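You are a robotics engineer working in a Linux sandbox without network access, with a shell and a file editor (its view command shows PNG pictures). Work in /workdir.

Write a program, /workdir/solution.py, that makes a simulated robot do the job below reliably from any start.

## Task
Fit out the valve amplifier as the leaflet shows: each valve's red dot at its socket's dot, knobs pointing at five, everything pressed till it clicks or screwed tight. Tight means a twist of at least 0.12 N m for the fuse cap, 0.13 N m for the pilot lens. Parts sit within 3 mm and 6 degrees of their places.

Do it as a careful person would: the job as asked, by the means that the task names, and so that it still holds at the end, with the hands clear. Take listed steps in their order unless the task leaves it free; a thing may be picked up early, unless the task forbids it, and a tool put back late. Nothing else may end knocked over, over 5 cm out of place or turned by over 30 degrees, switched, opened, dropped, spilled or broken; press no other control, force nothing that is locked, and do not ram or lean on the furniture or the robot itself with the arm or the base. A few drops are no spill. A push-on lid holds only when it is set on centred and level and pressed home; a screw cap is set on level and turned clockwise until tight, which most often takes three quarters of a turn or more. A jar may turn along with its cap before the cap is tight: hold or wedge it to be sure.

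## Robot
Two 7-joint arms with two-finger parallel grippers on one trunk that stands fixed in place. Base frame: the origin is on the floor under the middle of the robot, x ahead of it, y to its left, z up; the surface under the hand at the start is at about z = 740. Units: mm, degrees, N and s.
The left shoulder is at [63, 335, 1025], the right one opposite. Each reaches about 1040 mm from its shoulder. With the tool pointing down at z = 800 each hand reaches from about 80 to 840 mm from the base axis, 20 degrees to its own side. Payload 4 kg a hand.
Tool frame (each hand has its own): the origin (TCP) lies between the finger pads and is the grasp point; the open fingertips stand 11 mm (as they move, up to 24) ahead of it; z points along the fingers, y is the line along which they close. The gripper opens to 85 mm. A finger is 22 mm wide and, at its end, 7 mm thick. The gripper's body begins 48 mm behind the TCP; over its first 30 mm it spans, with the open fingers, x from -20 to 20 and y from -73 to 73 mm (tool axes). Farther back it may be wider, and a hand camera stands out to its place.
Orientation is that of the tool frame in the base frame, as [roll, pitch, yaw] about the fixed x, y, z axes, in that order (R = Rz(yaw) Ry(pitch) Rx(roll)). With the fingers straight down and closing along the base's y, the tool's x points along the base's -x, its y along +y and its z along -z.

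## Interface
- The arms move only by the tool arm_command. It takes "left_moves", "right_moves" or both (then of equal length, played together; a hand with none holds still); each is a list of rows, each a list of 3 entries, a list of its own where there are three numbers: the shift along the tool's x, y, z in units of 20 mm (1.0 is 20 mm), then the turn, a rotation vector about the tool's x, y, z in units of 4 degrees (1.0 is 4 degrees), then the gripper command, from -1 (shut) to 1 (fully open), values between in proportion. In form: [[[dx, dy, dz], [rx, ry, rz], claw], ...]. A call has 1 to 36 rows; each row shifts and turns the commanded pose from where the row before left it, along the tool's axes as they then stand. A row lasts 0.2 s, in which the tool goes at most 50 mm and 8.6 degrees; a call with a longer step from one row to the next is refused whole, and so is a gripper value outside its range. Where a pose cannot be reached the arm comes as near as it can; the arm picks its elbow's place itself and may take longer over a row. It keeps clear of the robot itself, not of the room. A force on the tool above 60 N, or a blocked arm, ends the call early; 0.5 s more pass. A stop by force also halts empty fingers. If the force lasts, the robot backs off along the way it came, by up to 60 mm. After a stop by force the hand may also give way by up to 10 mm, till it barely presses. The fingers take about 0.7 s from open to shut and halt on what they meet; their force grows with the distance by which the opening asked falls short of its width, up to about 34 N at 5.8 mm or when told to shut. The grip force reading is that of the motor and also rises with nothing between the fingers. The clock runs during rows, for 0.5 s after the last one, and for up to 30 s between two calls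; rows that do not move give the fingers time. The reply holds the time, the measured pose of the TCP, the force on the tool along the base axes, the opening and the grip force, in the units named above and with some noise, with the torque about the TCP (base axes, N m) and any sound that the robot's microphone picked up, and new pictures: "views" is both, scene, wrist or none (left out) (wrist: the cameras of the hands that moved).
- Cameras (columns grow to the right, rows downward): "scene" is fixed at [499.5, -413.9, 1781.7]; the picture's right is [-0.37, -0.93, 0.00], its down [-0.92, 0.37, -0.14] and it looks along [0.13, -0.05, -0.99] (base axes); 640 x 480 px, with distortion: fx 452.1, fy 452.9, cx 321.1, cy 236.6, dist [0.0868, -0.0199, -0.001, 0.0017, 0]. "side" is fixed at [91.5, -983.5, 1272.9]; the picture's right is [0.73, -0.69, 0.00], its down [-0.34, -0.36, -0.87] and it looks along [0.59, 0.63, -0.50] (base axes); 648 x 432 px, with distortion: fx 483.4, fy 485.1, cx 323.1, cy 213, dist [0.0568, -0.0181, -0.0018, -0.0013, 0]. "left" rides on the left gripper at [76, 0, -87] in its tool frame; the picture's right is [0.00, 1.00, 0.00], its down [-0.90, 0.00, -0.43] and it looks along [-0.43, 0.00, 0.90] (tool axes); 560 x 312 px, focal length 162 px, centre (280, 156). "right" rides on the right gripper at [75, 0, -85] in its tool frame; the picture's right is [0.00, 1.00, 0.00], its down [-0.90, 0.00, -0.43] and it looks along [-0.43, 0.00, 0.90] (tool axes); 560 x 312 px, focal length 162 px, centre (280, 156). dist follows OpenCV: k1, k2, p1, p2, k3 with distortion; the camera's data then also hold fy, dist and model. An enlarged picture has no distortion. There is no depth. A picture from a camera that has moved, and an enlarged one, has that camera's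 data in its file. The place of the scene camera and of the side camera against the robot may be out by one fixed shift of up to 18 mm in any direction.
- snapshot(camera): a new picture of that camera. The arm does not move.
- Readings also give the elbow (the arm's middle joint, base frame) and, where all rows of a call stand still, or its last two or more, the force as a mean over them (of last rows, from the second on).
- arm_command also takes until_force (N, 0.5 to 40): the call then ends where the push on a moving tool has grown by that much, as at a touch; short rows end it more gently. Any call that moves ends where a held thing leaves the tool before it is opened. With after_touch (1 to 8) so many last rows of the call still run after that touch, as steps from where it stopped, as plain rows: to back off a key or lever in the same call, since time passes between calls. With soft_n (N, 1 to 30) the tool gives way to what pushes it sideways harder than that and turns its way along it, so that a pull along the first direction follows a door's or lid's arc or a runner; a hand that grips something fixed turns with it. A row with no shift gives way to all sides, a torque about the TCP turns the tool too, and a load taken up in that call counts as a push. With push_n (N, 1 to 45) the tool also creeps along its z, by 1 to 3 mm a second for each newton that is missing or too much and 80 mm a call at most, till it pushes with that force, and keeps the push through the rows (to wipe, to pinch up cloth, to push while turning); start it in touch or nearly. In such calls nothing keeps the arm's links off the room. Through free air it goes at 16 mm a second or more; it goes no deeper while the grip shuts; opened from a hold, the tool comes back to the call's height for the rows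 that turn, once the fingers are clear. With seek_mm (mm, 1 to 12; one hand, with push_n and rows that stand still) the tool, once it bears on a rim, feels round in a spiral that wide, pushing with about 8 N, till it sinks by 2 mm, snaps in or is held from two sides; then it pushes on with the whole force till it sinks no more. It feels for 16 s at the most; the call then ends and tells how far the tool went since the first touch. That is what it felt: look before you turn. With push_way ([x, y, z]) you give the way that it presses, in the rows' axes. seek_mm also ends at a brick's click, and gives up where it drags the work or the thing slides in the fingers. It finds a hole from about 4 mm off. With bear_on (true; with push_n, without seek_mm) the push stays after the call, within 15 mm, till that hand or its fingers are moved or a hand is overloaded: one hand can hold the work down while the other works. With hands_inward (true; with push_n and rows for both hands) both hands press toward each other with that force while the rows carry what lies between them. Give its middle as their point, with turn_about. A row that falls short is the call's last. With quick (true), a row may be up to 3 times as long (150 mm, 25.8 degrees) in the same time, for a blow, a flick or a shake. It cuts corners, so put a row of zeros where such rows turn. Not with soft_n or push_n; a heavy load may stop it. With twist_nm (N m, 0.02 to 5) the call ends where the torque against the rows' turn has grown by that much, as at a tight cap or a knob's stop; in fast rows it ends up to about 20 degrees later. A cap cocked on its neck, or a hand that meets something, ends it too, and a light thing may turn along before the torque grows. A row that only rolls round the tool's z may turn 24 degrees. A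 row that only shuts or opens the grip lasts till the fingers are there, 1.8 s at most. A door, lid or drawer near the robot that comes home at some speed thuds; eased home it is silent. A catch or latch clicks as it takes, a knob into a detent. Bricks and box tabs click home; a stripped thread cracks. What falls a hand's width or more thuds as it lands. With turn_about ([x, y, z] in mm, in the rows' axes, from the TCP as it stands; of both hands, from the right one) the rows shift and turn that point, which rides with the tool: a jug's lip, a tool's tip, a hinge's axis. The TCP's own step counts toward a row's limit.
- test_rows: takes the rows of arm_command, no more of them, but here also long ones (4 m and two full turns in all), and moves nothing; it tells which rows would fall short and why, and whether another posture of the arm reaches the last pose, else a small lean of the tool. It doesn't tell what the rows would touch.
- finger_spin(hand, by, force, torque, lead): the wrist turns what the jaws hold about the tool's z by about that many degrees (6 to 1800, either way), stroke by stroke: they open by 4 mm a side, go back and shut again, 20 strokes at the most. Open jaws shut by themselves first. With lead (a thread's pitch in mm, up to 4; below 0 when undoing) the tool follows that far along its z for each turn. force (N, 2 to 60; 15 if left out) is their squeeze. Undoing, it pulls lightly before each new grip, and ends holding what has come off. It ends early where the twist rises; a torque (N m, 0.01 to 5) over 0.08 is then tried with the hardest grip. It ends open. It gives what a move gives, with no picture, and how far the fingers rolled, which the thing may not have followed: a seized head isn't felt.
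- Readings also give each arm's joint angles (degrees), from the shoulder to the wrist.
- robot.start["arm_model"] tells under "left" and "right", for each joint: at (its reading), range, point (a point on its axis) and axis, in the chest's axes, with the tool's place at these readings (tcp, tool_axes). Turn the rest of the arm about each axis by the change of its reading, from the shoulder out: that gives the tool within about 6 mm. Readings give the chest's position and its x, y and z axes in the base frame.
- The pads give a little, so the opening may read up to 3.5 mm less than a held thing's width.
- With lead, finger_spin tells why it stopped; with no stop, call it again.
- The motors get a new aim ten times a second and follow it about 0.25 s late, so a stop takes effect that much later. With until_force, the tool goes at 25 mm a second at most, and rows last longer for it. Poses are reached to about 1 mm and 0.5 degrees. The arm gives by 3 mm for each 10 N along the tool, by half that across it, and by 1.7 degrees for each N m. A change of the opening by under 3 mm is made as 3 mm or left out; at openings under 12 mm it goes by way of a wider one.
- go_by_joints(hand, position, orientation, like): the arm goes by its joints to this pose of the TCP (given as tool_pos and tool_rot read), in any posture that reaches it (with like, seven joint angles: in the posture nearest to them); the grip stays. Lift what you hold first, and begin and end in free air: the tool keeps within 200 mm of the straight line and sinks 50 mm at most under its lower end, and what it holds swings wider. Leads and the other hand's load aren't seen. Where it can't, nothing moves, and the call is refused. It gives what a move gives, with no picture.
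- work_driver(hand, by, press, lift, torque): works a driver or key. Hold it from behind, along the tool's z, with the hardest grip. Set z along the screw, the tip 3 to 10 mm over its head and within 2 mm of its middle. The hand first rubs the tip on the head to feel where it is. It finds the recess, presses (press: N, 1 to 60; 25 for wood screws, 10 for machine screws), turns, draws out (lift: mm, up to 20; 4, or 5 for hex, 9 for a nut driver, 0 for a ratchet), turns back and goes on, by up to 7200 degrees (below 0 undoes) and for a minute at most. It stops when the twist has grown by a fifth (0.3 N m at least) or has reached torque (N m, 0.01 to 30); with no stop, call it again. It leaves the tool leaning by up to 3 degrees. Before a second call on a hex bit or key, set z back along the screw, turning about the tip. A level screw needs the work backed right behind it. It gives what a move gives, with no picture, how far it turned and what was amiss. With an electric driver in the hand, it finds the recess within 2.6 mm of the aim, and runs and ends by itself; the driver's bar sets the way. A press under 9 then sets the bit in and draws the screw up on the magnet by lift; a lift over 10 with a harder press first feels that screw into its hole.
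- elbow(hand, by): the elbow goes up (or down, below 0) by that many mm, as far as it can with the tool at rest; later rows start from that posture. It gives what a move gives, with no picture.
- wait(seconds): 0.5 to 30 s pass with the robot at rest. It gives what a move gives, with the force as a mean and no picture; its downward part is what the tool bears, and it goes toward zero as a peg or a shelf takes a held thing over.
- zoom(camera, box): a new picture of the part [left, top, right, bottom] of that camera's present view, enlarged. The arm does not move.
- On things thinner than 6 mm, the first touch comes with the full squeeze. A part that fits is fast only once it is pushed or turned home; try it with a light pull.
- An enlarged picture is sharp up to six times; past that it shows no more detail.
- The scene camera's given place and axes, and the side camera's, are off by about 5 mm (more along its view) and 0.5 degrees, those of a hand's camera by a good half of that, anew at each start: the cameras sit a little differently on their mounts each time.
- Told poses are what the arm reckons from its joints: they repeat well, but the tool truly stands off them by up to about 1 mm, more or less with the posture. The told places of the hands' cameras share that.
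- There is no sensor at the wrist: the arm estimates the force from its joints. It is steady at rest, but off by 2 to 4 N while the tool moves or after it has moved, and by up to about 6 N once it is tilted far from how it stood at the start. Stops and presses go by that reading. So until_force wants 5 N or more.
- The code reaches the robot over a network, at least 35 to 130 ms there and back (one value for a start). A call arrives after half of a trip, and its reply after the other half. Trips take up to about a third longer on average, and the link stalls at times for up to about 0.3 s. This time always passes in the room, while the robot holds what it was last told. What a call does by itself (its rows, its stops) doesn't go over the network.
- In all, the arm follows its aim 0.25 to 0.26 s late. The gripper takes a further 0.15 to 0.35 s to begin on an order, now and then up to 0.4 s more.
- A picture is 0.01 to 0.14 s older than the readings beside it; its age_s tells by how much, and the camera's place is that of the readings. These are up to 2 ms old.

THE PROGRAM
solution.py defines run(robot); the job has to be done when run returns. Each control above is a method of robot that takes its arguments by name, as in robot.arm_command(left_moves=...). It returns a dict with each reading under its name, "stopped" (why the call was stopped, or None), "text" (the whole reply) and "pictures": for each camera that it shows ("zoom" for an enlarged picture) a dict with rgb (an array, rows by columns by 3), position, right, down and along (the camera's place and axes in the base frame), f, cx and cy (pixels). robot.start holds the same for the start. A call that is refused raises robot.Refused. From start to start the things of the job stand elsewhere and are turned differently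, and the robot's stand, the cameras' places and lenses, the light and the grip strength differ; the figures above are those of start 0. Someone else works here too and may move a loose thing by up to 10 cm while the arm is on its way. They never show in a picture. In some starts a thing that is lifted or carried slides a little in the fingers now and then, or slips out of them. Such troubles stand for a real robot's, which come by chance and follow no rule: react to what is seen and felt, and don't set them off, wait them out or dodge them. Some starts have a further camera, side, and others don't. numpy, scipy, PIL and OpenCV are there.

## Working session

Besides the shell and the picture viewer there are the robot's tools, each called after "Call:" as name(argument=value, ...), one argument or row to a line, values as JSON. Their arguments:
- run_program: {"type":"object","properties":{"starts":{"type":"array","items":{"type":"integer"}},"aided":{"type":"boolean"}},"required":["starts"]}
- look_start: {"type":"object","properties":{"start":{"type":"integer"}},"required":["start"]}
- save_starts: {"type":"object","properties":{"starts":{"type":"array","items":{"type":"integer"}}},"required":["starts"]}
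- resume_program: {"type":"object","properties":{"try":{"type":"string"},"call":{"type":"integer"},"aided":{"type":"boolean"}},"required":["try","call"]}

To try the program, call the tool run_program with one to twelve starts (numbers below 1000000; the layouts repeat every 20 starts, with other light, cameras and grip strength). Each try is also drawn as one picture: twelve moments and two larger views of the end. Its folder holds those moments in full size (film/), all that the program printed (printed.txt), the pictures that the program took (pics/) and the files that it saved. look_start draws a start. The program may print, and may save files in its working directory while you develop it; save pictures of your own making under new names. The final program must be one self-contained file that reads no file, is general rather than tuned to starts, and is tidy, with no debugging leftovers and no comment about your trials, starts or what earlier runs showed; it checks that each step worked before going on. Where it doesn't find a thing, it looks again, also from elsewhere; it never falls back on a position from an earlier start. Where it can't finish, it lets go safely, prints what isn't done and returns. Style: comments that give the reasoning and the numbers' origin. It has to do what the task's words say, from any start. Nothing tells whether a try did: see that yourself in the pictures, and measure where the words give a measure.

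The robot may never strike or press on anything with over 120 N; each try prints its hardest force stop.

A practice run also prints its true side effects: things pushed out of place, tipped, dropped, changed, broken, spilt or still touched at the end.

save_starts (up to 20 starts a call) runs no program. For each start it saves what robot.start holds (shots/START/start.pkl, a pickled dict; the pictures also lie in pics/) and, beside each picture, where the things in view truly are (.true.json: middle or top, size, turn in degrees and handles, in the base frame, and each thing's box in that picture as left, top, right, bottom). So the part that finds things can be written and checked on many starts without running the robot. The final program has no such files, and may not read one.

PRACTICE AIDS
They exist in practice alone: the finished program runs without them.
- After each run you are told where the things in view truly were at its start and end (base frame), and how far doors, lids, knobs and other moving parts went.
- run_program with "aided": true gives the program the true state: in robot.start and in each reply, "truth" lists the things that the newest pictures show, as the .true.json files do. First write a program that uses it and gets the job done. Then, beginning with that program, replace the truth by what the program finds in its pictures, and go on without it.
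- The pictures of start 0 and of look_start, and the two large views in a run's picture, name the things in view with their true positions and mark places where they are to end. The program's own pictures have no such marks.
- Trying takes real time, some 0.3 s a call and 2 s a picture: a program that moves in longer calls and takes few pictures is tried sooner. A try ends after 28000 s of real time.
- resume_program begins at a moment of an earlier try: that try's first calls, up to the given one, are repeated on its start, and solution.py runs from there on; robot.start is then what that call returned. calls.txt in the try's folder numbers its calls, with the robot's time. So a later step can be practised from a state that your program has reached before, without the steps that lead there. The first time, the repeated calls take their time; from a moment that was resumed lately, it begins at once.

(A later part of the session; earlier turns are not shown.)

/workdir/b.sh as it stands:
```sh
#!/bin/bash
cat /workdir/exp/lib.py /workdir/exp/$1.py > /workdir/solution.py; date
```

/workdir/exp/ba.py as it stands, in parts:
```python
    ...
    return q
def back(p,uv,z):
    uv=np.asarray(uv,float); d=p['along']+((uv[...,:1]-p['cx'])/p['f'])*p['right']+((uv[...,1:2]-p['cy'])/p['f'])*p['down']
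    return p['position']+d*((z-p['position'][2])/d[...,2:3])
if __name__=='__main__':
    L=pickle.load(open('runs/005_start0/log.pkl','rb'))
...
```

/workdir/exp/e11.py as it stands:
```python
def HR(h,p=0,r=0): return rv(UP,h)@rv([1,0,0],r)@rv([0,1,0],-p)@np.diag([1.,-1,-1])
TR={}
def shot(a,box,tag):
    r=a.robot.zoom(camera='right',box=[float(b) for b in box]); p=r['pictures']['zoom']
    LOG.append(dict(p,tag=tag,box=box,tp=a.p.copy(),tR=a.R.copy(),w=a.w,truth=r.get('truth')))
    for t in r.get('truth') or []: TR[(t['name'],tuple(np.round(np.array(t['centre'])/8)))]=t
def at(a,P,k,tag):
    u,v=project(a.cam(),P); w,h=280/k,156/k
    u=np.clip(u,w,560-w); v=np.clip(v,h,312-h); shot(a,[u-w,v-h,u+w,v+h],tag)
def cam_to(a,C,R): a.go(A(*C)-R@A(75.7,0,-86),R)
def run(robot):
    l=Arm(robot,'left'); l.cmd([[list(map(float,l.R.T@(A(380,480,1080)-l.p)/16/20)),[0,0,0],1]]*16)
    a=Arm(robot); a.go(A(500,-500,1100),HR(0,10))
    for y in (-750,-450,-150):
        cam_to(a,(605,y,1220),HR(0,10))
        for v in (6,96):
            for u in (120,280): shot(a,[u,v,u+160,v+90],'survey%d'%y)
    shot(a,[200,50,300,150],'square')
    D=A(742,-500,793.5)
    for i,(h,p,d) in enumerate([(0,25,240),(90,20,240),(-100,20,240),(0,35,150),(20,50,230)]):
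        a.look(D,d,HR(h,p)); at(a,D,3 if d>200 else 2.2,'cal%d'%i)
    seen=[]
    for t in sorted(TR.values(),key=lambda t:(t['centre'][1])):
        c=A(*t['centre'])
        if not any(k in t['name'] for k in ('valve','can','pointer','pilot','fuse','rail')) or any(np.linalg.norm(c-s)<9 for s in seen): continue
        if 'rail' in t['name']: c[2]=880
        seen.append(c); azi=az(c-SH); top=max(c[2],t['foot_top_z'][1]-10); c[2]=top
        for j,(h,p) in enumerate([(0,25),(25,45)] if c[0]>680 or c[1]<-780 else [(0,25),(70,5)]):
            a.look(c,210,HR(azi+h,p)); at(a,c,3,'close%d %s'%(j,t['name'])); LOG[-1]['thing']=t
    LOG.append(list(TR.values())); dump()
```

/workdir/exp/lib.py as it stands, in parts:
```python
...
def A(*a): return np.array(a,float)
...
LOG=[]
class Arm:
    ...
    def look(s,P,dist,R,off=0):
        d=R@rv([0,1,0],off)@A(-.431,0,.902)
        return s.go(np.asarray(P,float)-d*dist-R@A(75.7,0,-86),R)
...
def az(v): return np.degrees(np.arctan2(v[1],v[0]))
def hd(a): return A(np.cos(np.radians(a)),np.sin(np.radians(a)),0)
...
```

View /workdir/v/a.png

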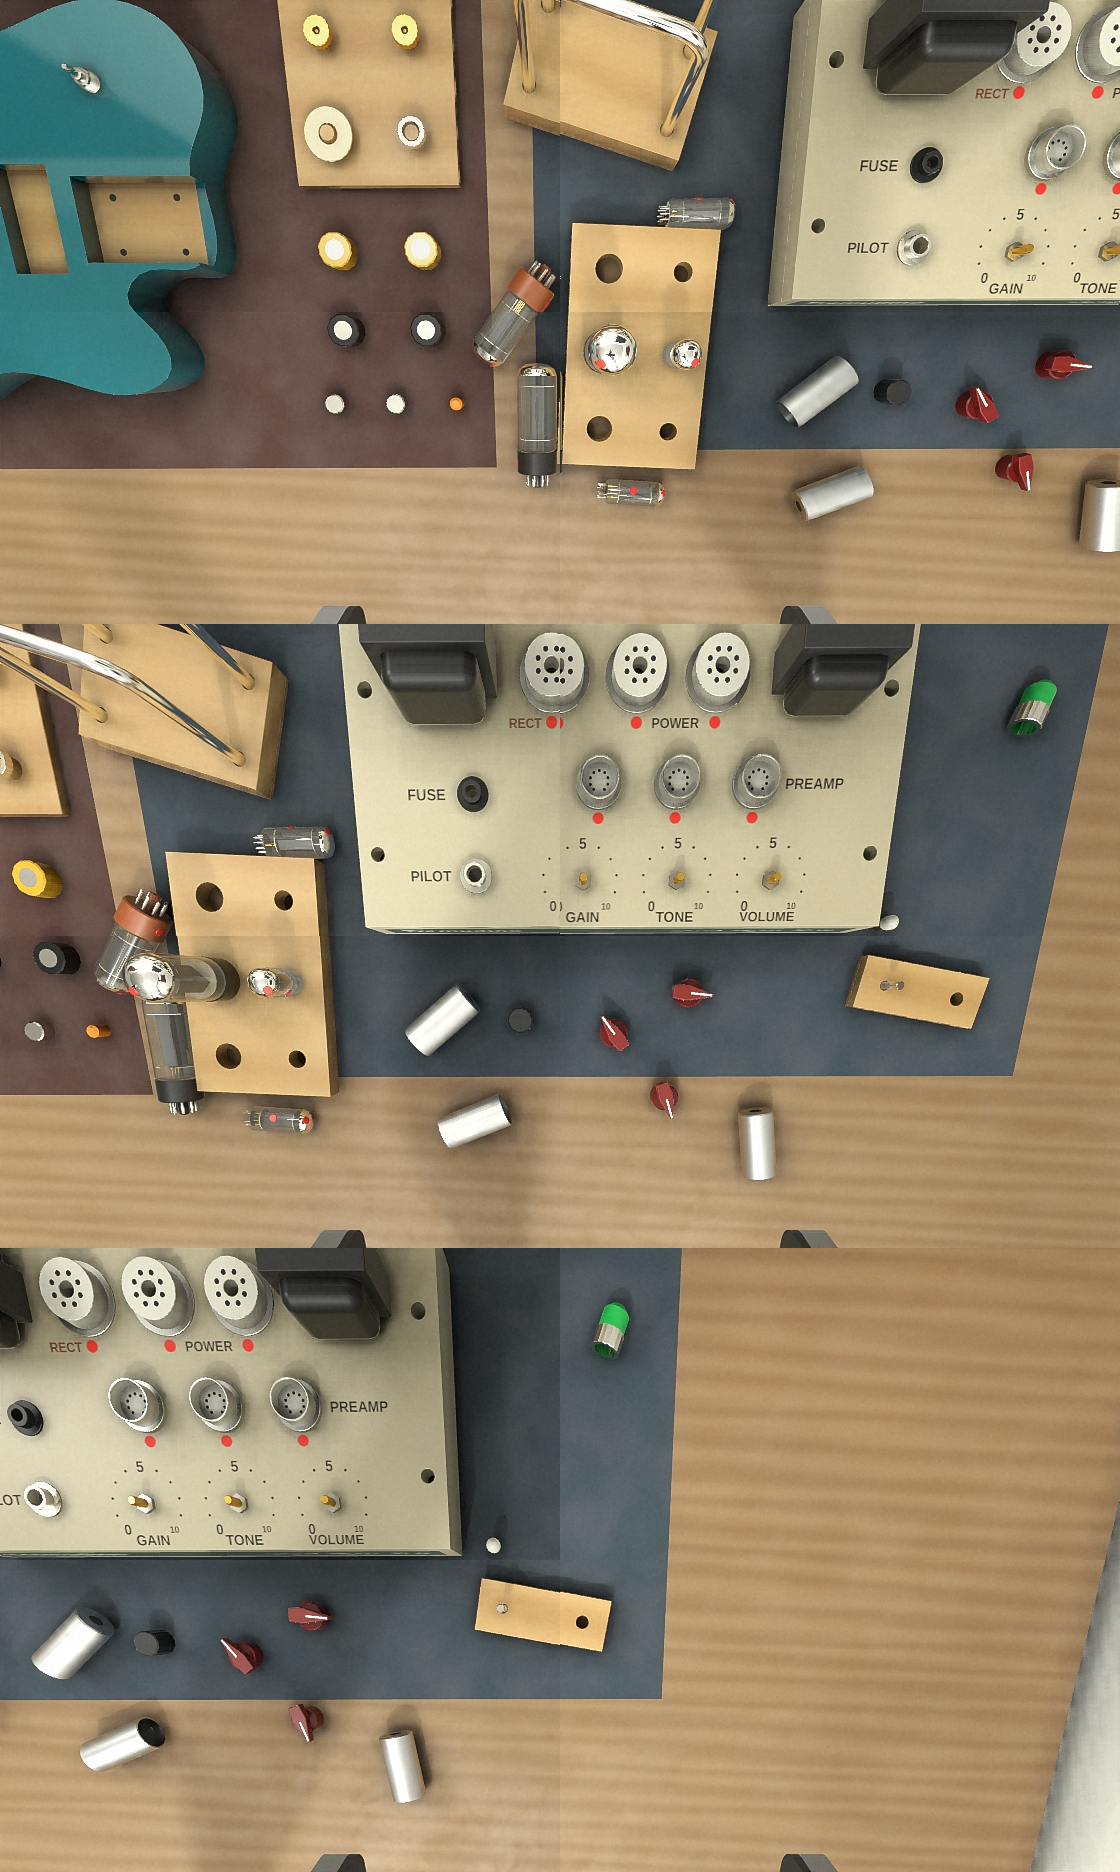

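View /workdir/v/b.png

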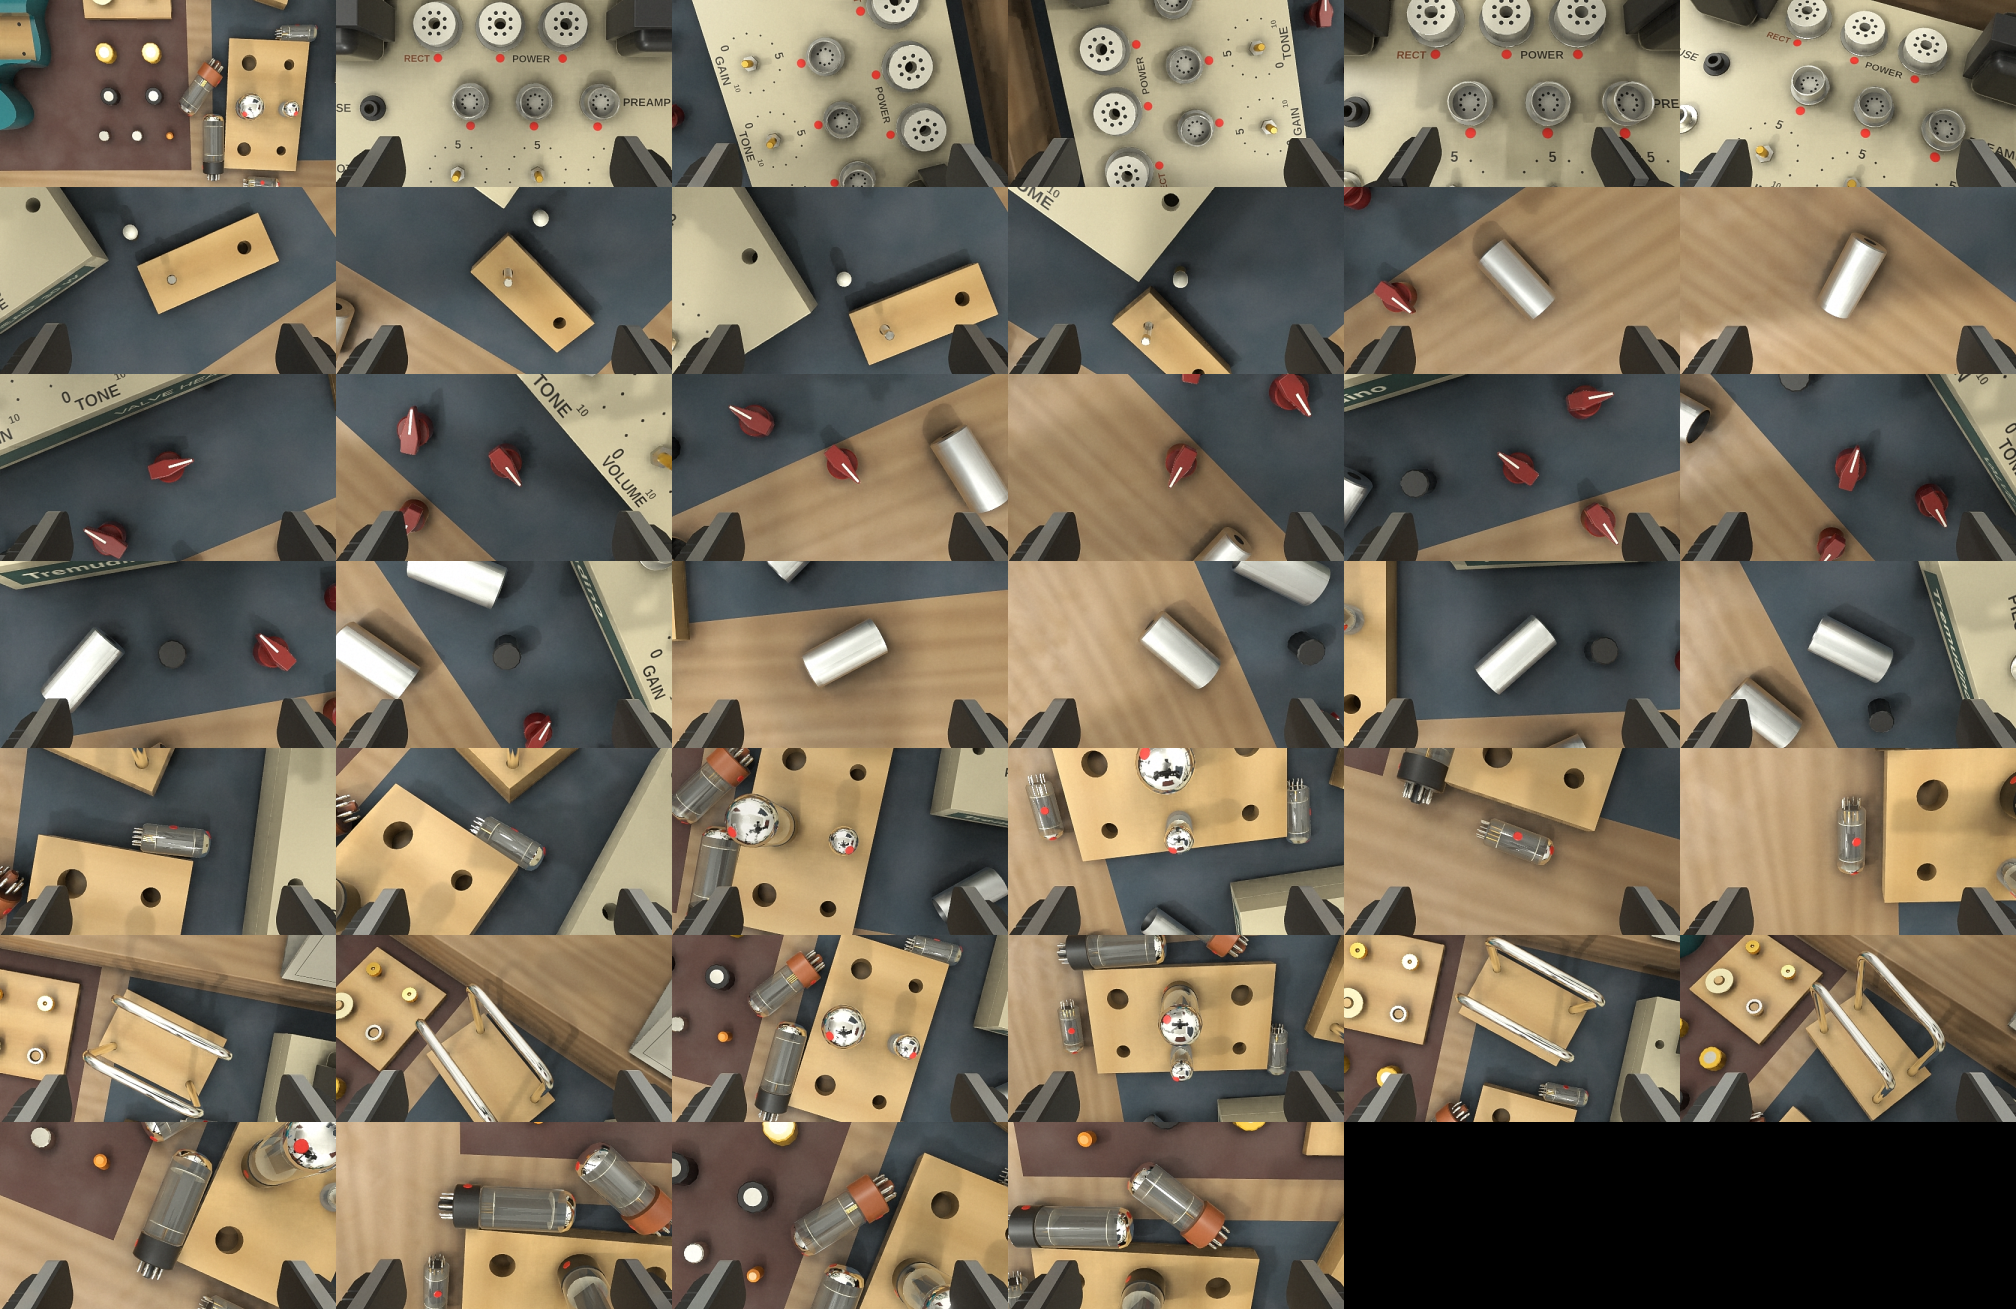

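```bash
cd /workdir && python3 - <<'E'
s=open('exp/e11.py').read()
s=s.replace("for y in (-750,-450,-150):","for y in (-750,-470,-190):").replace("cam_to(a,(605,y,1220),HR(0,10))","cam_to(a,(600,y,1220),HR(0,16))")
s=s.replace("for v in (6,96):","for v in (8,102):").replace("for u in (120,280): shot(a,[u,v,u+160,v+90]","for u in (110,280): shot(a,[u,v,u+170,v+94.7]")
s=s.replace("    shot(a,[200,50,300,150],'square')\n","""    G=[]
    for p in LOG:
        f=p['rgb'].astype(int); m=(f[...,1]-np.maximum(f[...,0],f[...,2])>45)
        if m.sum()>60:
            v,u=np.nonzero(m); G.append(back(p,A(u.mean(),v.mean()),752))
    if G: TR['lens']=dict(name='pilot lens',centre=list(np.median(G,0)),foot_top_z=[740,759],yaw=0,tilt=90)
""")
s=s.replace("LOG[-1]['thing']=t\n","""LOG[-1]['thing']=t
        if 'can' in t['name']:
            p=LOG[-2]; v,u=np.nonzero(p['rgb'].min(2)>165); P=back(p,np.c_[u,v].astype(float),765); P=P[np.linalg.norm(P[:,:2]-c[:2],axis=1)<27]
            if len(P)>30:
                d=np.linalg.svd(P[:,:2]-P[:,:2].mean(0),full_matrices=False)[2][0]; h=az(d)
                for e in (0,180):
                    E=c+hd(h+e)*28; E[2]=754.5
                    a.look(E,200,HR(h+e,-10)); at(a,E,4,'end'); LOG[-1]['thing']=t
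""")
s="""def back(p,uv,z):
    uv=np.asarray(uv,float); d=p['along']+((uv[...,:1]-p['cx'])/p['f'])*p['right']+((uv[...,1:2]-p['cy'])/p['f'])*p['down']
    return p['position']+d*((z-p['position'][2])/d[...,2:3])
"""+s
open('exp/e12.py','w').write(s)
E
./b.sh e12
```

```text
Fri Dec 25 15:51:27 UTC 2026
```

Call:
run_program(
  starts=[120,121,122,123,124,125,126,127,128,129],
  aided=true,
)

```text
start 120: the program ran to its end; ended at 159 s after 111 calls; force stops 0; side effects: none; picture: runs/015_start120/film.png
truly, at the start (base frame, mm): pilot bulb middle [451.0, -706.0, 752.0], turned -8.0 degrees; guard rail middle [805.0, -179.0, 814.0], turned 0.0 degrees; guard rail middle [853.0, -180.0, 814.0], turned 0.0 degrees; rectifier valve middle [717.0, -192.0, 791.0], turned -65.0 degrees; power valve middle [657.0, -192.0, 798.0], turned -130.0 degrees; power valve middle [488.0, -140.0, 756.0], turned 52.0 degrees; preamp valve middle [716.0, -248.0, 782.0], turned -120.0 degrees; shield can middle [535.0, -373.0, 754.0], turned -19.0 degrees; preamp valve middle [656.0, -248.0, 782.0], turned -45.0 degrees; shield can middle [504.0, -288.0, 754.0], turned 133.0 degrees; preamp valve middle [522.0, -233.0, 750.0], turned 163.0 degrees; shield can middle [559.0, -447.0, 754.0], turned 109.0 degrees; pointer knob middle [519.0, -527.0, 750.0], turned 77.0 degrees; pointer knob middle [586.0, -546.0, 750.0], turned 44.0 degrees; pointer knob middle [466.0, -533.0, 750.0], turned -35.0 degrees; fuse cap middle [522.0, -744.0, 750.0], turned 67.0 degrees
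truly, at the end (base frame, mm): pilot bulb middle [451.0, -706.0, 752.0], turned -8.0 degrees; guard rail middle [805.0, -179.0, 814.0], turned 0.0 degrees; guard rail middle [853.0, -180.0, 814.0], turned 0.0 degrees; rectifier valve middle [717.0, -192.0, 791.0], turned -65.0 degrees; power valve middle [657.0, -192.0, 798.0], turned -130.0 degrees; power valve middle [488.0, -140.0, 756.0], turned 52.0 degrees; preamp valve middle [716.0, -248.0, 782.0], turned -120.0 degrees; shield can middle [535.0, -373.0, 754.0], turned -19.0 degrees; preamp valve middle [656.0, -248.0, 782.0], turned -45.0 degrees; shield can middle [504.0, -288.0, 754.0], turned 133.0 degrees; preamp valve middle [522.0, -233.0, 750.0], turned 163.0 degrees; shield can middle [559.0, -447.0, 754.0], turned 109.0 degrees; pointer knob middle [519.0, -527.0, 750.0], turned 77.0 degrees; pointer knob middle [586.0, -546.0, 750.0], turned 44.0 degrees; pointer knob middle [466.0, -533.0, 750.0], turned -35.0 degrees; fuse cap middle [522.0, -744.0, 750.0], turned 67.0 degrees

start 121: the program ran to its end; ended at 157 s after 111 calls; force stops 0; side effects: none; picture: runs/015_start121/film.png
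truly, at the start (base frame, mm): pilot bulb middle [651.0, -697.0, 752.0], turned -67.0 degrees; guard rail middle [774.0, -175.0, 814.0], turned -16.0 degrees; guard rail middle [820.0, -189.0, 814.0], turned -16.0 degrees; rectifier valve middle [638.0, -114.0, 756.0], turned 64.0 degrees; power valve middle [610.0, -180.0, 798.0], turned -133.0 degrees; power valve middle [552.0, -131.0, 756.0], turned -87.0 degrees; preamp valve middle [709.0, -248.0, 750.0], turned -176.0 degrees; shield can middle [494.0, -375.0, 754.0], turned 112.0 degrees; preamp valve middle [608.0, -236.0, 782.0], turned -48.0 degrees; shield can middle [578.0, -353.0, 754.0], turned -51.0 degrees; preamp valve middle [495.0, -206.0, 750.0], turned 176.0 degrees; shield can middle [475.0, -612.0, 754.0], turned 8.0 degrees; pointer knob middle [569.0, -486.0, 750.0], turned -54.0 degrees; pointer knob middle [512.0, -533.0, 750.0], turned 108.0 degrees; pointer knob middle [599.0, -549.0, 750.0], turned 174.0 degrees; fuse cap middle [578.0, -416.0, 750.0], turned 121.0 degrees
truly, at the end (base frame, mm): pilot bulb middle [651.0, -697.0, 752.0], turned -67.0 degrees; guard rail middle [774.0, -175.0, 814.0], turned -16.0 degrees; guard rail middle [820.0, -189.0, 814.0], turned -16.0 degrees; rectifier valve middle [638.0, -114.0, 756.0], turned 64.0 degrees; power valve middle [610.0, -180.0, 798.0], turned -133.0 degrees; power valve middle [552.0, -131.0, 756.0], turned -87.0 degrees; preamp valve middle [709.0, -248.0, 750.0], turned -176.0 degrees; shield can middle [494.0, -375.0, 754.0], turned 112.0 degrees; preamp valve middle [608.0, -236.0, 782.0], turned -48.0 degrees; shield can middle [578.0, -353.0, 754.0], turned -51.0 degrees; preamp valve middle [495.0, -206.0,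 750.0], turned 176.0 degrees; shield can middle [475.0, -612.0, 754.0], turned 8.0 degrees; pointer knob middle [569.0, -486.0, 750.0], turned -54.0 degrees; pointer knob middle [512.0, -533.0, 750.0], turned 108.0 degrees; pointer knob middle [599.0, -549.0, 750.0], turned 174.0 degrees; fuse cap middle [578.0, -416.0, 750.0], turned 121.0 degrees

start 122: the program ran to its end; ended at 147 s after 107 calls; force stops 0; side effects: none; picture: runs/015_start122/film.png
truly, at the start (base frame, mm): glass fuse middle [576.0, -702.0, 760.0], turned -81.0 degrees; pilot bulb middle [474.0, -681.0, 752.0], turned -28.0 degrees; guard rail middle [713.0, -211.0, 814.0], turned 5.0 degrees; guard rail middle [761.0, -206.0, 814.0], turned 5.0 degrees; rectifier valve middle [624.0, -153.0, 756.0], turned -86.0 degrees; power valve middle [562.0, -117.0, 756.0], turned -85.0 degrees; power valve middle [451.0, -189.0, 756.0], turned 147.0 degrees; preamp valve middle [592.0, -294.0, 750.0], turned 89.0 degrees; shield can middle [587.0, -435.0, 754.0], turned 130.0 degrees; preamp valve middle [562.0, -247.0, 782.0], turned -58.0 degrees; shield can middle [443.0, -420.0, 754.0], turned -44.0 degrees; preamp valve middle [484.0, -283.0, 750.0], turned -116.0 degrees; shield can middle [592.0, -508.0, 754.0], turned -20.0 degrees; pointer knob middle [492.0, -587.0, 750.0], turned -13.0 degrees; pointer knob middle [572.0, -609.0, 750.0], turned 114.0 degrees; pointer knob middle [415.0, -580.0, 750.0], turned -160.0 degrees
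truly, at the end (base frame, mm): glass fuse middle [576.0, -702.0, 760.0], turned -81.0 degrees; pilot bulb middle [474.0, -681.0, 752.0], turned -28.0 degrees; guard rail middle [713.0, -211.0, 814.0], turned 5.0 degrees; guard rail middle [761.0, -206.0, 814.0], turned 5.0 degrees; rectifier valve middle [624.0, -153.0, 756.0], turned -86.0 degrees; power valve middle [562.0, -117.0, 756.0], turned -85.0 degrees; power valve middle [451.0, -189.0, 756.0], turned 147.0 degrees; preamp valve middle [592.0, -294.0, 750.0], turned 89.0 degrees; shield can middle [587.0, -435.0, 754.0], turned 130.0 degrees; preamp valve middle [562.0, -247.0, 782.0], turned -58.0 degrees; shield can middle [443.0, -420.0, 754.0], turned -44.0 degrees; preamp valve middle [484.0, -283.0, 750.0], turned -116.0 degrees; shield can middle [592.0, -508.0, 754.0], turned -20.0 degrees; pointer knob middle [492.0, -587.0, 750.0], turned -13.0 degrees; pointer knob middle [572.0, -609.0, 750.0], turned 114.0 degrees; pointer knob middle [415.0, -580.0, 750.0], turned -160.0 degrees

start 123: the program ran to its end; ended at 166 s after 111 calls; force stops 0; side effects: none; picture: runs/015_start123/film.png
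truly, at the start (base frame, mm): pilot bulb middle [565.0, -598.0, 752.0], turned 113.0 degrees; guard rail middle [794.0, -208.0, 814.0], turned 11.0 degrees; guard rail middle [841.0, -199.0, 814.0], turned 11.0 degrees; rectifier valve middle [661.0, -129.0, 756.0], turned -119.0 degrees; power valve middle [646.0, -193.0, 798.0], turned -129.0 degrees; power valve middle [474.0, -172.0, 756.0], turned -108.0 degrees; preamp valve middle [707.0, -248.0, 782.0], turned -119.0 degrees; shield can middle [607.0, -539.0, 754.0], turned -96.0 degrees; preamp valve middle [647.0, -249.0, 782.0], turned -44.0 degrees; shield can middle [549.0, -498.0, 754.0], turned -160.0 degrees; preamp valve middle [508.0, -273.0, 750.0], turned -37.0 degrees; shield can middle [564.0, -406.0, 754.0], turned 7.0 degrees; pointer knob middle [483.0, -480.0, 750.0], turned -73.0 degrees; pointer knob middle [608.0, -637.0, 750.0], turned -166.0 degrees; pointer knob middle [493.0, -715.0, 750.0], turned 80.0 degrees; fuse cap middle [474.0, -553.0, 750.0], turned 42.0 degrees
truly, at the end (base frame, mm): pilot bulb middle [565.0, -598.0, 752.0], turned 113.0 degrees; guard rail middle [794.0, -208.0, 814.0], turned 11.0 degrees; guard rail middle [841.0, -199.0, 814.0], turned 11.0 degrees; rectifier valve middle [661.0, -129.0, 756.0], turned -119.0 degrees; power valve middle [646.0, -193.0, 798.0], turned -129.0 degrees; power valve middle [474.0, -172.0, 756.0], turned -108.0 degrees; preamp valve middle [707.0, -248.0, 782.0], turned -119.0 degrees; shield can middle [607.0, -539.0, 754.0], turned -96.0 degrees; preamp valve middle [647.0, -249.0, 782.0], turned -44.0 degrees; shield can middle [549.0, -498.0, 754.0], turned -160.0 degrees; preamp valve middle [508.0, -273.0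, 750.0], turned -37.0 degrees; shield can middle [564.0, -406.0, 754.0], turned 7.0 degrees; pointer knob middle [483.0, -480.0, 750.0], turned -73.0 degrees; pointer knob middle [608.0, -637.0, 750.0], turned -166.0 degrees; pointer knob middle [493.0, -715.0, 750.0], turned 80.0 degrees; fuse cap middle [474.0, -553.0, 750.0], turned 42.0 degrees

start 124: the program ran to its end; ended at 155 s after 111 calls; force stops 0; side effects: none; picture: runs/015_start124/film.png
truly, at the start (base frame, mm): pilot bulb middle [425.0, -678.0, 752.0], turned 1.0 degrees; guard rail middle [805.0, -217.0, 814.0], turned -2.0 degrees; guard rail middle [853.0, -219.0, 814.0], turned -2.0 degrees; rectifier valve middle [657.0, -126.0, 756.0], turned 93.0 degrees; power valve middle [645.0, -189.0, 798.0], turned -130.0 degrees; power valve middle [383.0, -274.0, 756.0], turned -48.0 degrees; preamp valve middle [746.0, -220.0, 750.0], turned -178.0 degrees; shield can middle [582.0, -450.0, 754.0], turned -128.0 degrees; preamp valve middle [627.0, -293.0, 750.0], turned -98.0 degrees; shield can middle [479.0, -217.0, 754.0], turned -10.0 degrees; preamp valve middle [485.0, -271.0, 750.0], turned -112.0 degrees; shield can middle [569.0, -369.0, 754.0], turned -154.0 degrees; pointer knob middle [532.0, -572.0, 750.0], turned 67.0 degrees; pointer knob middle [562.0, -520.0, 750.0], turned -91.0 degrees; pointer knob middle [505.0, -680.0, 750.0], turned 29.0 degrees; fuse cap middle [473.0, -843.0, 750.0], turned -141.0 degrees
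truly, at the end (base frame, mm): pilot bulb middle [425.0, -678.0, 752.0], turned 1.0 degrees; guard rail middle [805.0, -217.0, 814.0], turned -2.0 degrees; guard rail middle [853.0, -219.0, 814.0], turned -2.0 degrees; rectifier valve middle [657.0, -124.0, 756.0], turned 92.0 degrees; power valve middle [697.0, -175.0, 776.0], turned -75.0 degrees; power valve middle [383.0, -274.0, 756.0], turned -48.0 degrees; preamp valve middle [746.0, -220.0, 750.0], turned -178.0 degrees; shield can middle [582.0, -450.0, 754.0], turned -128.0 degrees; preamp valve middle [627.0, -293.0, 750.0], turned -98.0 degrees; shield can middle [479.0, -217.0, 754.0], turned -10.0 degrees; preamp valve middle [485.0, -271.0, 750.0], turned -112.0 degrees; shield can middle [569.0, -369.0, 754.0], turned -154.0 degrees; pointer knob middle [532.0, -572.0, 750.0], turned 67.0 degrees; pointer knob middle [562.0, -520.0, 750.0], turned -91.0 degrees; pointer knob middle [505.0, -680.0, 750.0], turned 29.0 degrees; fuse cap middle [473.0, -843.0, 750.0], turned -141.0 degrees

start 125: the program ran to its end; ended at 153 s after 107 calls; force stops 0; side effects: none; picture: runs/015_start125/film.png
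truly, at the start (base frame, mm): glass fuse middle [778.0, -784.0, 760.0], turned -100.0 degrees; pilot bulb middle [579.0, -443.0, 752.0], turned 105.0 degrees; guard rail middle [788.0, -195.0, 814.0], turned 1.0 degrees; guard rail middle [836.0, -194.0, 814.0], turned 1.0 degrees; rectifier valve middle [674.0, -107.0, 756.0], turned -8.0 degrees; power valve middle [645.0, -189.0, 798.0], turned -130.0 degrees; power valve middle [481.0, -315.0, 756.0], turned -3.0 degrees; preamp valve middle [705.0, -245.0, 782.0], turned -120.0 degrees; shield can middle [499.0, -624.0, 754.0], turned 30.0 degrees; preamp valve middle [645.0, -245.0, 782.0], turned -45.0 degrees; shield can middle [602.0, -379.0, 754.0], turned -3.0 degrees; preamp valve middle [426.0, -348.0, 750.0], turned 65.0 degrees; shield can middle [445.0, -403.0, 754.0], turned 82.0 degrees; pointer knob middle [452.0, -509.0, 750.0], turned -90.0 degrees; pointer knob middle [601.0, -588.0, 750.0], turned 117.0 degrees; pointer knob middle [619.0, -713.0, 750.0], turned -62.0 degrees
truly, at the end (base frame, mm): glass fuse middle [778.0, -784.0, 760.0], turned -100.0 degrees; pilot bulb middle [579.0, -443.0, 752.0], turned 105.0 degrees; guard rail middle [788.0, -195.0, 814.0], turned 1.0 degrees; guard rail middle [836.0, -194.0, 814.0], turned 1.0 degrees; rectifier valve middle [674.0, -107.0, 756.0], turned -8.0 degrees; power valve middle [645.0, -189.0, 798.0], turned -130.0 degrees; power valve middle [481.0, -315.0, 756.0], turned -3.0 degrees; preamp valve middle [705.0, -245.0, 782.0], turned -120.0 degrees; shield can middle [499.0, -624.0, 754.0], turned 30.0 degrees; preamp valve middle [645.0, -245.0, 782.0], turned -45.0 degrees; shield can middle [602.0, -379.0, 754.0], turned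 -3.0 degrees; preamp valve middle [426.0, -348.0, 750.0], turned 65.0 degrees; shield can middle [445.0, -403.0, 754.0], turned 82.0 degrees; pointer knob middle [452.0, -509.0, 750.0], turned -90.0 degrees; pointer knob middle [601.0, -588.0, 750.0], turned 117.0 degrees; pointer knob middle [619.0, -713.0, 750.0], turned -62.0 degrees

start 126: the program ran to its end; ended at 158 s after 111 calls; force stops 0; side effects: none; picture: runs/015_start126/film.png
truly, at the start (base frame, mm): pilot bulb middle [488.0, -667.0, 752.0], turned -56.0 degrees; guard rail middle [804.0, -198.0, 814.0], turned 2.0 degrees; guard rail middle [852.0, -197.0, 814.0], turned 2.0 degrees; rectifier valve middle [716.0, -98.0, 756.0], turned 63.0 degrees; power valve middle [642.0, -128.0, 756.0], turned 97.0 degrees; power valve middle [518.0, -111.0, 756.0], turned -17.0 degrees; preamp valve middle [721.0, -260.0, 782.0], turned -122.0 degrees; shield can middle [562.0, -409.0, 754.0], turned 154.0 degrees; preamp valve middle [661.0, -258.0, 782.0], turned -47.0 degrees; shield can middle [495.0, -318.0, 754.0], turned -64.0 degrees; preamp valve middle [496.0, -220.0, 750.0], turned -168.0 degrees; shield can middle [577.0, -476.0, 754.0], turned -23.0 degrees; pointer knob middle [521.0, -575.0, 750.0], turned 33.0 degrees; pointer knob middle [579.0, -561.0, 750.0], turned 73.0 degrees; pointer knob middle [442.0, -546.0, 750.0], turned -84.0 degrees; fuse cap middle [487.0, -805.0, 750.0], turned 20.0 degrees
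truly, at the end (base frame, mm): pilot bulb middle [488.0, -667.0, 752.0], turned -56.0 degrees; guard rail middle [804.0, -198.0, 814.0], turned 2.0 degrees; guard rail middle [852.0, -197.0, 814.0], turned 2.0 degrees; rectifier valve middle [716.0, -98.0, 756.0], turned 63.0 degrees; power valve middle [642.0, -128.0, 756.0], turned 97.0 degrees; power valve middle [518.0, -111.0, 756.0], turned -17.0 degrees; preamp valve middle [721.0, -260.0, 782.0], turned -122.0 degrees; shield can middle [562.0, -409.0, 754.0], turned 154.0 degrees; preamp valve middle [661.0, -258.0, 782.0], turned -47.0 degrees; shield can middle [495.0, -318.0, 754.0], turned -64.0 degrees; preamp valve middle [496.0, -220.0, 750.0], turned -168.0 degrees; shield can middle [577.0, -476.0, 754.0], turned -23.0 degrees; pointer knob middle [521.0, -575.0, 750.0], turned 33.0 degrees; pointer knob middle [579.0, -561.0, 750.0], turned 73.0 degrees; pointer knob middle [442.0, -546.0, 750.0], turned -84.0 degrees; fuse cap middle [487.0, -805.0, 750.0], turned 20.0 degrees

start 127: the program ran to its end; ended at 142 s after 111 calls; force stops 0; side effects: none; picture: runs/015_start127/film.png
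truly, at the start (base frame, mm): pilot bulb middle [720.0, -791.0, 752.0], turned 146.0 degrees; guard rail middle [788.0, -178.0, 814.0], turned 6.0 degrees; guard rail middle [836.0, -173.0, 814.0], turned 6.0 degrees; rectifier valve middle [705.0, -189.0, 791.0], turned -65.0 degrees; power valve middle [659.0, -125.0, 756.0], turned -51.0 degrees; power valve middle [528.0, -120.0, 756.0], turned 77.0 degrees; preamp valve middle [714.0, -297.0, 750.0], turned -85.0 degrees; shield can middle [578.0, -396.0, 754.0], turned -102.0 degrees; preamp valve middle [645.0, -245.0, 782.0], turned -45.0 degrees; shield can middle [376.0, -248.0, 754.0], turned 74.0 degrees; preamp valve middle [593.0, -321.0, 750.0], turned -110.0 degrees; shield can middle [493.0, -336.0, 754.0], turned -48.0 degrees; pointer knob middle [487.0, -476.0, 750.0], turned 22.0 degrees; pointer knob middle [576.0, -626.0, 750.0], turned 57.0 degrees; pointer knob middle [492.0, -534.0, 750.0], turned -139.0 degrees; fuse cap middle [612.0, -502.0, 750.0], turned 149.0 degrees
truly, at the end (base frame, mm): pilot bulb middle [720.0, -791.0, 752.0], turned 146.0 degrees; guard rail middle [788.0, -178.0, 814.0], turned 6.0 degrees; guard rail middle [836.0, -173.0, 814.0], turned 6.0 degrees; rectifier valve middle [705.0, -189.0, 791.0], turned -65.0 degrees; power valve middle [659.0, -125.0, 756.0], turned -51.0 degrees; power valve middle [528.0, -120.0, 756.0], turned 77.0 degrees; preamp valve middle [714.0, -297.0, 750.0], turned -85.0 degrees; shield can middle [578.0, -396.0, 754.0], turned -102.0 degrees; preamp valve middle [645.0, -245.0, 782.0], turned -45.0 degrees; shield can middle [376.0, -248.0, 754.0], turned 74.0 degrees; preamp valve middle [593.0, -321.0, 750.0], turned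 -110.0 degrees; shield can middle [493.0, -336.0, 754.0], turned -48.0 degrees; pointer knob middle [487.0, -476.0, 750.0], turned 22.0 degrees; pointer knob middle [576.0, -626.0, 750.0], turned 57.0 degrees; pointer knob middle [492.0, -534.0, 750.0], turned -139.0 degrees; fuse cap middle [612.0, -502.0, 750.0], turned 149.0 degrees

start 128: the program ran to its end; ended at 164 s after 111 calls; force stops 0; side effects: none; picture: runs/015_start128/film.png
truly, at the start (base frame, mm): pilot bulb middle [621.0, -684.0, 752.0], turned 72.0 degrees; guard rail middle [779.0, -192.0, 814.0], turned -7.0 degrees; guard rail middle [827.0, -199.0, 814.0], turned -7.0 degrees; rectifier valve middle [671.0, -72.0, 756.0], turned 90.0 degrees; power valve middle [668.0, -127.0, 756.0], turned 121.0 degrees; power valve middle [499.0, -121.0, 756.0], turned -82.0 degrees; preamp valve middle [705.0, -245.0, 782.0], turned -120.0 degrees; shield can middle [429.0, -299.0, 754.0], turned -86.0 degrees; preamp valve middle [644.0, -287.0, 750.0], turned 81.0 degrees; shield can middle [535.0, -343.0, 754.0], turned -120.0 degrees; preamp valve middle [540.0, -210.0, 750.0], turned 3.0 degrees; shield can middle [573.0, -635.0, 754.0], turned 142.0 degrees; pointer knob middle [530.0, -421.0, 750.0], turned 148.0 degrees; pointer knob middle [582.0, -508.0, 750.0], turned -127.0 degrees; pointer knob middle [515.0, -560.0, 750.0], turned -169.0 degrees; fuse cap middle [787.0, -865.0, 750.0], turned -83.0 degrees
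truly, at the end (base frame, mm): pilot bulb middle [621.0, -684.0, 752.0], turned 72.0 degrees; guard rail middle [779.0, -192.0, 814.0], turned -7.0 degrees; guard rail middle [827.0, -199.0, 814.0], turned -7.0 degrees; rectifier valve middle [671.0, -72.0, 756.0], turned 90.0 degrees; power valve middle [668.0, -127.0, 756.0], turned 121.0 degrees; power valve middle [499.0, -121.0, 756.0], turned -82.0 degrees; preamp valve middle [705.0, -245.0, 782.0], turned -120.0 degrees; shield can middle [429.0, -299.0, 754.0], turned -86.0 degrees; preamp valve middle [644.0, -287.0, 750.0], turned 81.0 degrees; shield can middle [535.0, -343.0, 754.0], turned -120.0 degrees; preamp valve middle [540.0, -210.0, 750.0], turned 3.0 degrees; shield can middle [573.0, -635.0, 754.0], turned 142.0 degrees; pointer knob middle [530.0, -421.0, 750.0], turned 148.0 degrees; pointer knob middle [582.0, -508.0, 750.0], turned -127.0 degrees; pointer knob middle [515.0, -560.0, 750.0], turned -169.0 degrees; fuse cap middle [787.0, -865.0, 750.0], turned -83.0 degrees

start 129: the program ran to its end; ended at 155 s after 111 calls; force stops 0; side effects: none; picture: runs/015_start129/film.png
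truly, at the start (base frame, mm): pilot bulb middle [526.0, -681.0, 752.0], turned 94.0 degrees; guard rail middle [788.0, -199.0, 814.0], turned 4.0 degrees; guard rail middle [836.0, -196.0, 814.0], turned 4.0 degrees; rectifier valve middle [688.0, -115.0, 756.0], turned 58.0 degrees; power valve middle [645.0, -189.0, 798.0], turned -130.0 degrees; power valve middle [431.0, -230.0, 756.0], turned 131.0 degrees; preamp valve middle [717.0, -290.0, 750.0], turned -92.0 degrees; shield can middle [536.0, -462.0, 754.0], turned 17.0 degrees; preamp valve middle [653.0, -291.0, 750.0], turned -108.0 degrees; shield can middle [447.0, -456.0, 754.0], turned 82.0 degrees; preamp valve middle [527.0, -304.0, 750.0], turned -7.0 degrees; shield can middle [592.0, -392.0, 754.0], turned 43.0 degrees; pointer knob middle [481.0, -592.0, 750.0], turned -31.0 degrees; pointer knob middle [540.0, -609.0, 750.0], turned -177.0 degrees; pointer knob middle [555.0, -545.0, 750.0], turned 39.0 degrees; fuse cap middle [605.0, -468.0, 750.0], turned 105.0 degrees
truly, at the end (base frame, mm): pilot bulb middle [526.0, -681.0, 752.0], turned 94.0 degrees; guard rail middle [788.0, -199.0, 814.0], turned 4.0 degrees; guard rail middle [836.0, -196.0, 814.0], turned 4.0 degrees; rectifier valve middle [688.0, -115.0, 756.0], turned 58.0 degrees; power valve middle [645.0, -189.0, 798.0], turned -130.0 degrees; power valve middle [431.0, -230.0, 756.0], turned 131.0 degrees; preamp valve middle [717.0, -290.0, 750.0], turned -92.0 degrees; shield can middle [536.0, -462.0, 754.0], turned 17.0 degrees; preamp valve middle [653.0, -291.0, 750.0], turned -108.0 degrees; shield can middle [447.0, -456.0, 754.0], turned 82.0 degrees; preamp valve middle [527.0, -304.0, 750.0], turned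 -7.0 degrees; shield can middle [592.0, -392.0, 754.0], turned 43.0 degrees; pointer knob middle [481.0, -592.0, 750.0], turned -31.0 degrees; pointer knob middle [540.0, -609.0, 750.0], turned -177.0 degrees; pointer knob middle [555.0, -545.0, 750.0], turned 39.0 degrees; fuse cap middle [605.0, -468.0, 750.0], turned 105.0 degrees
```

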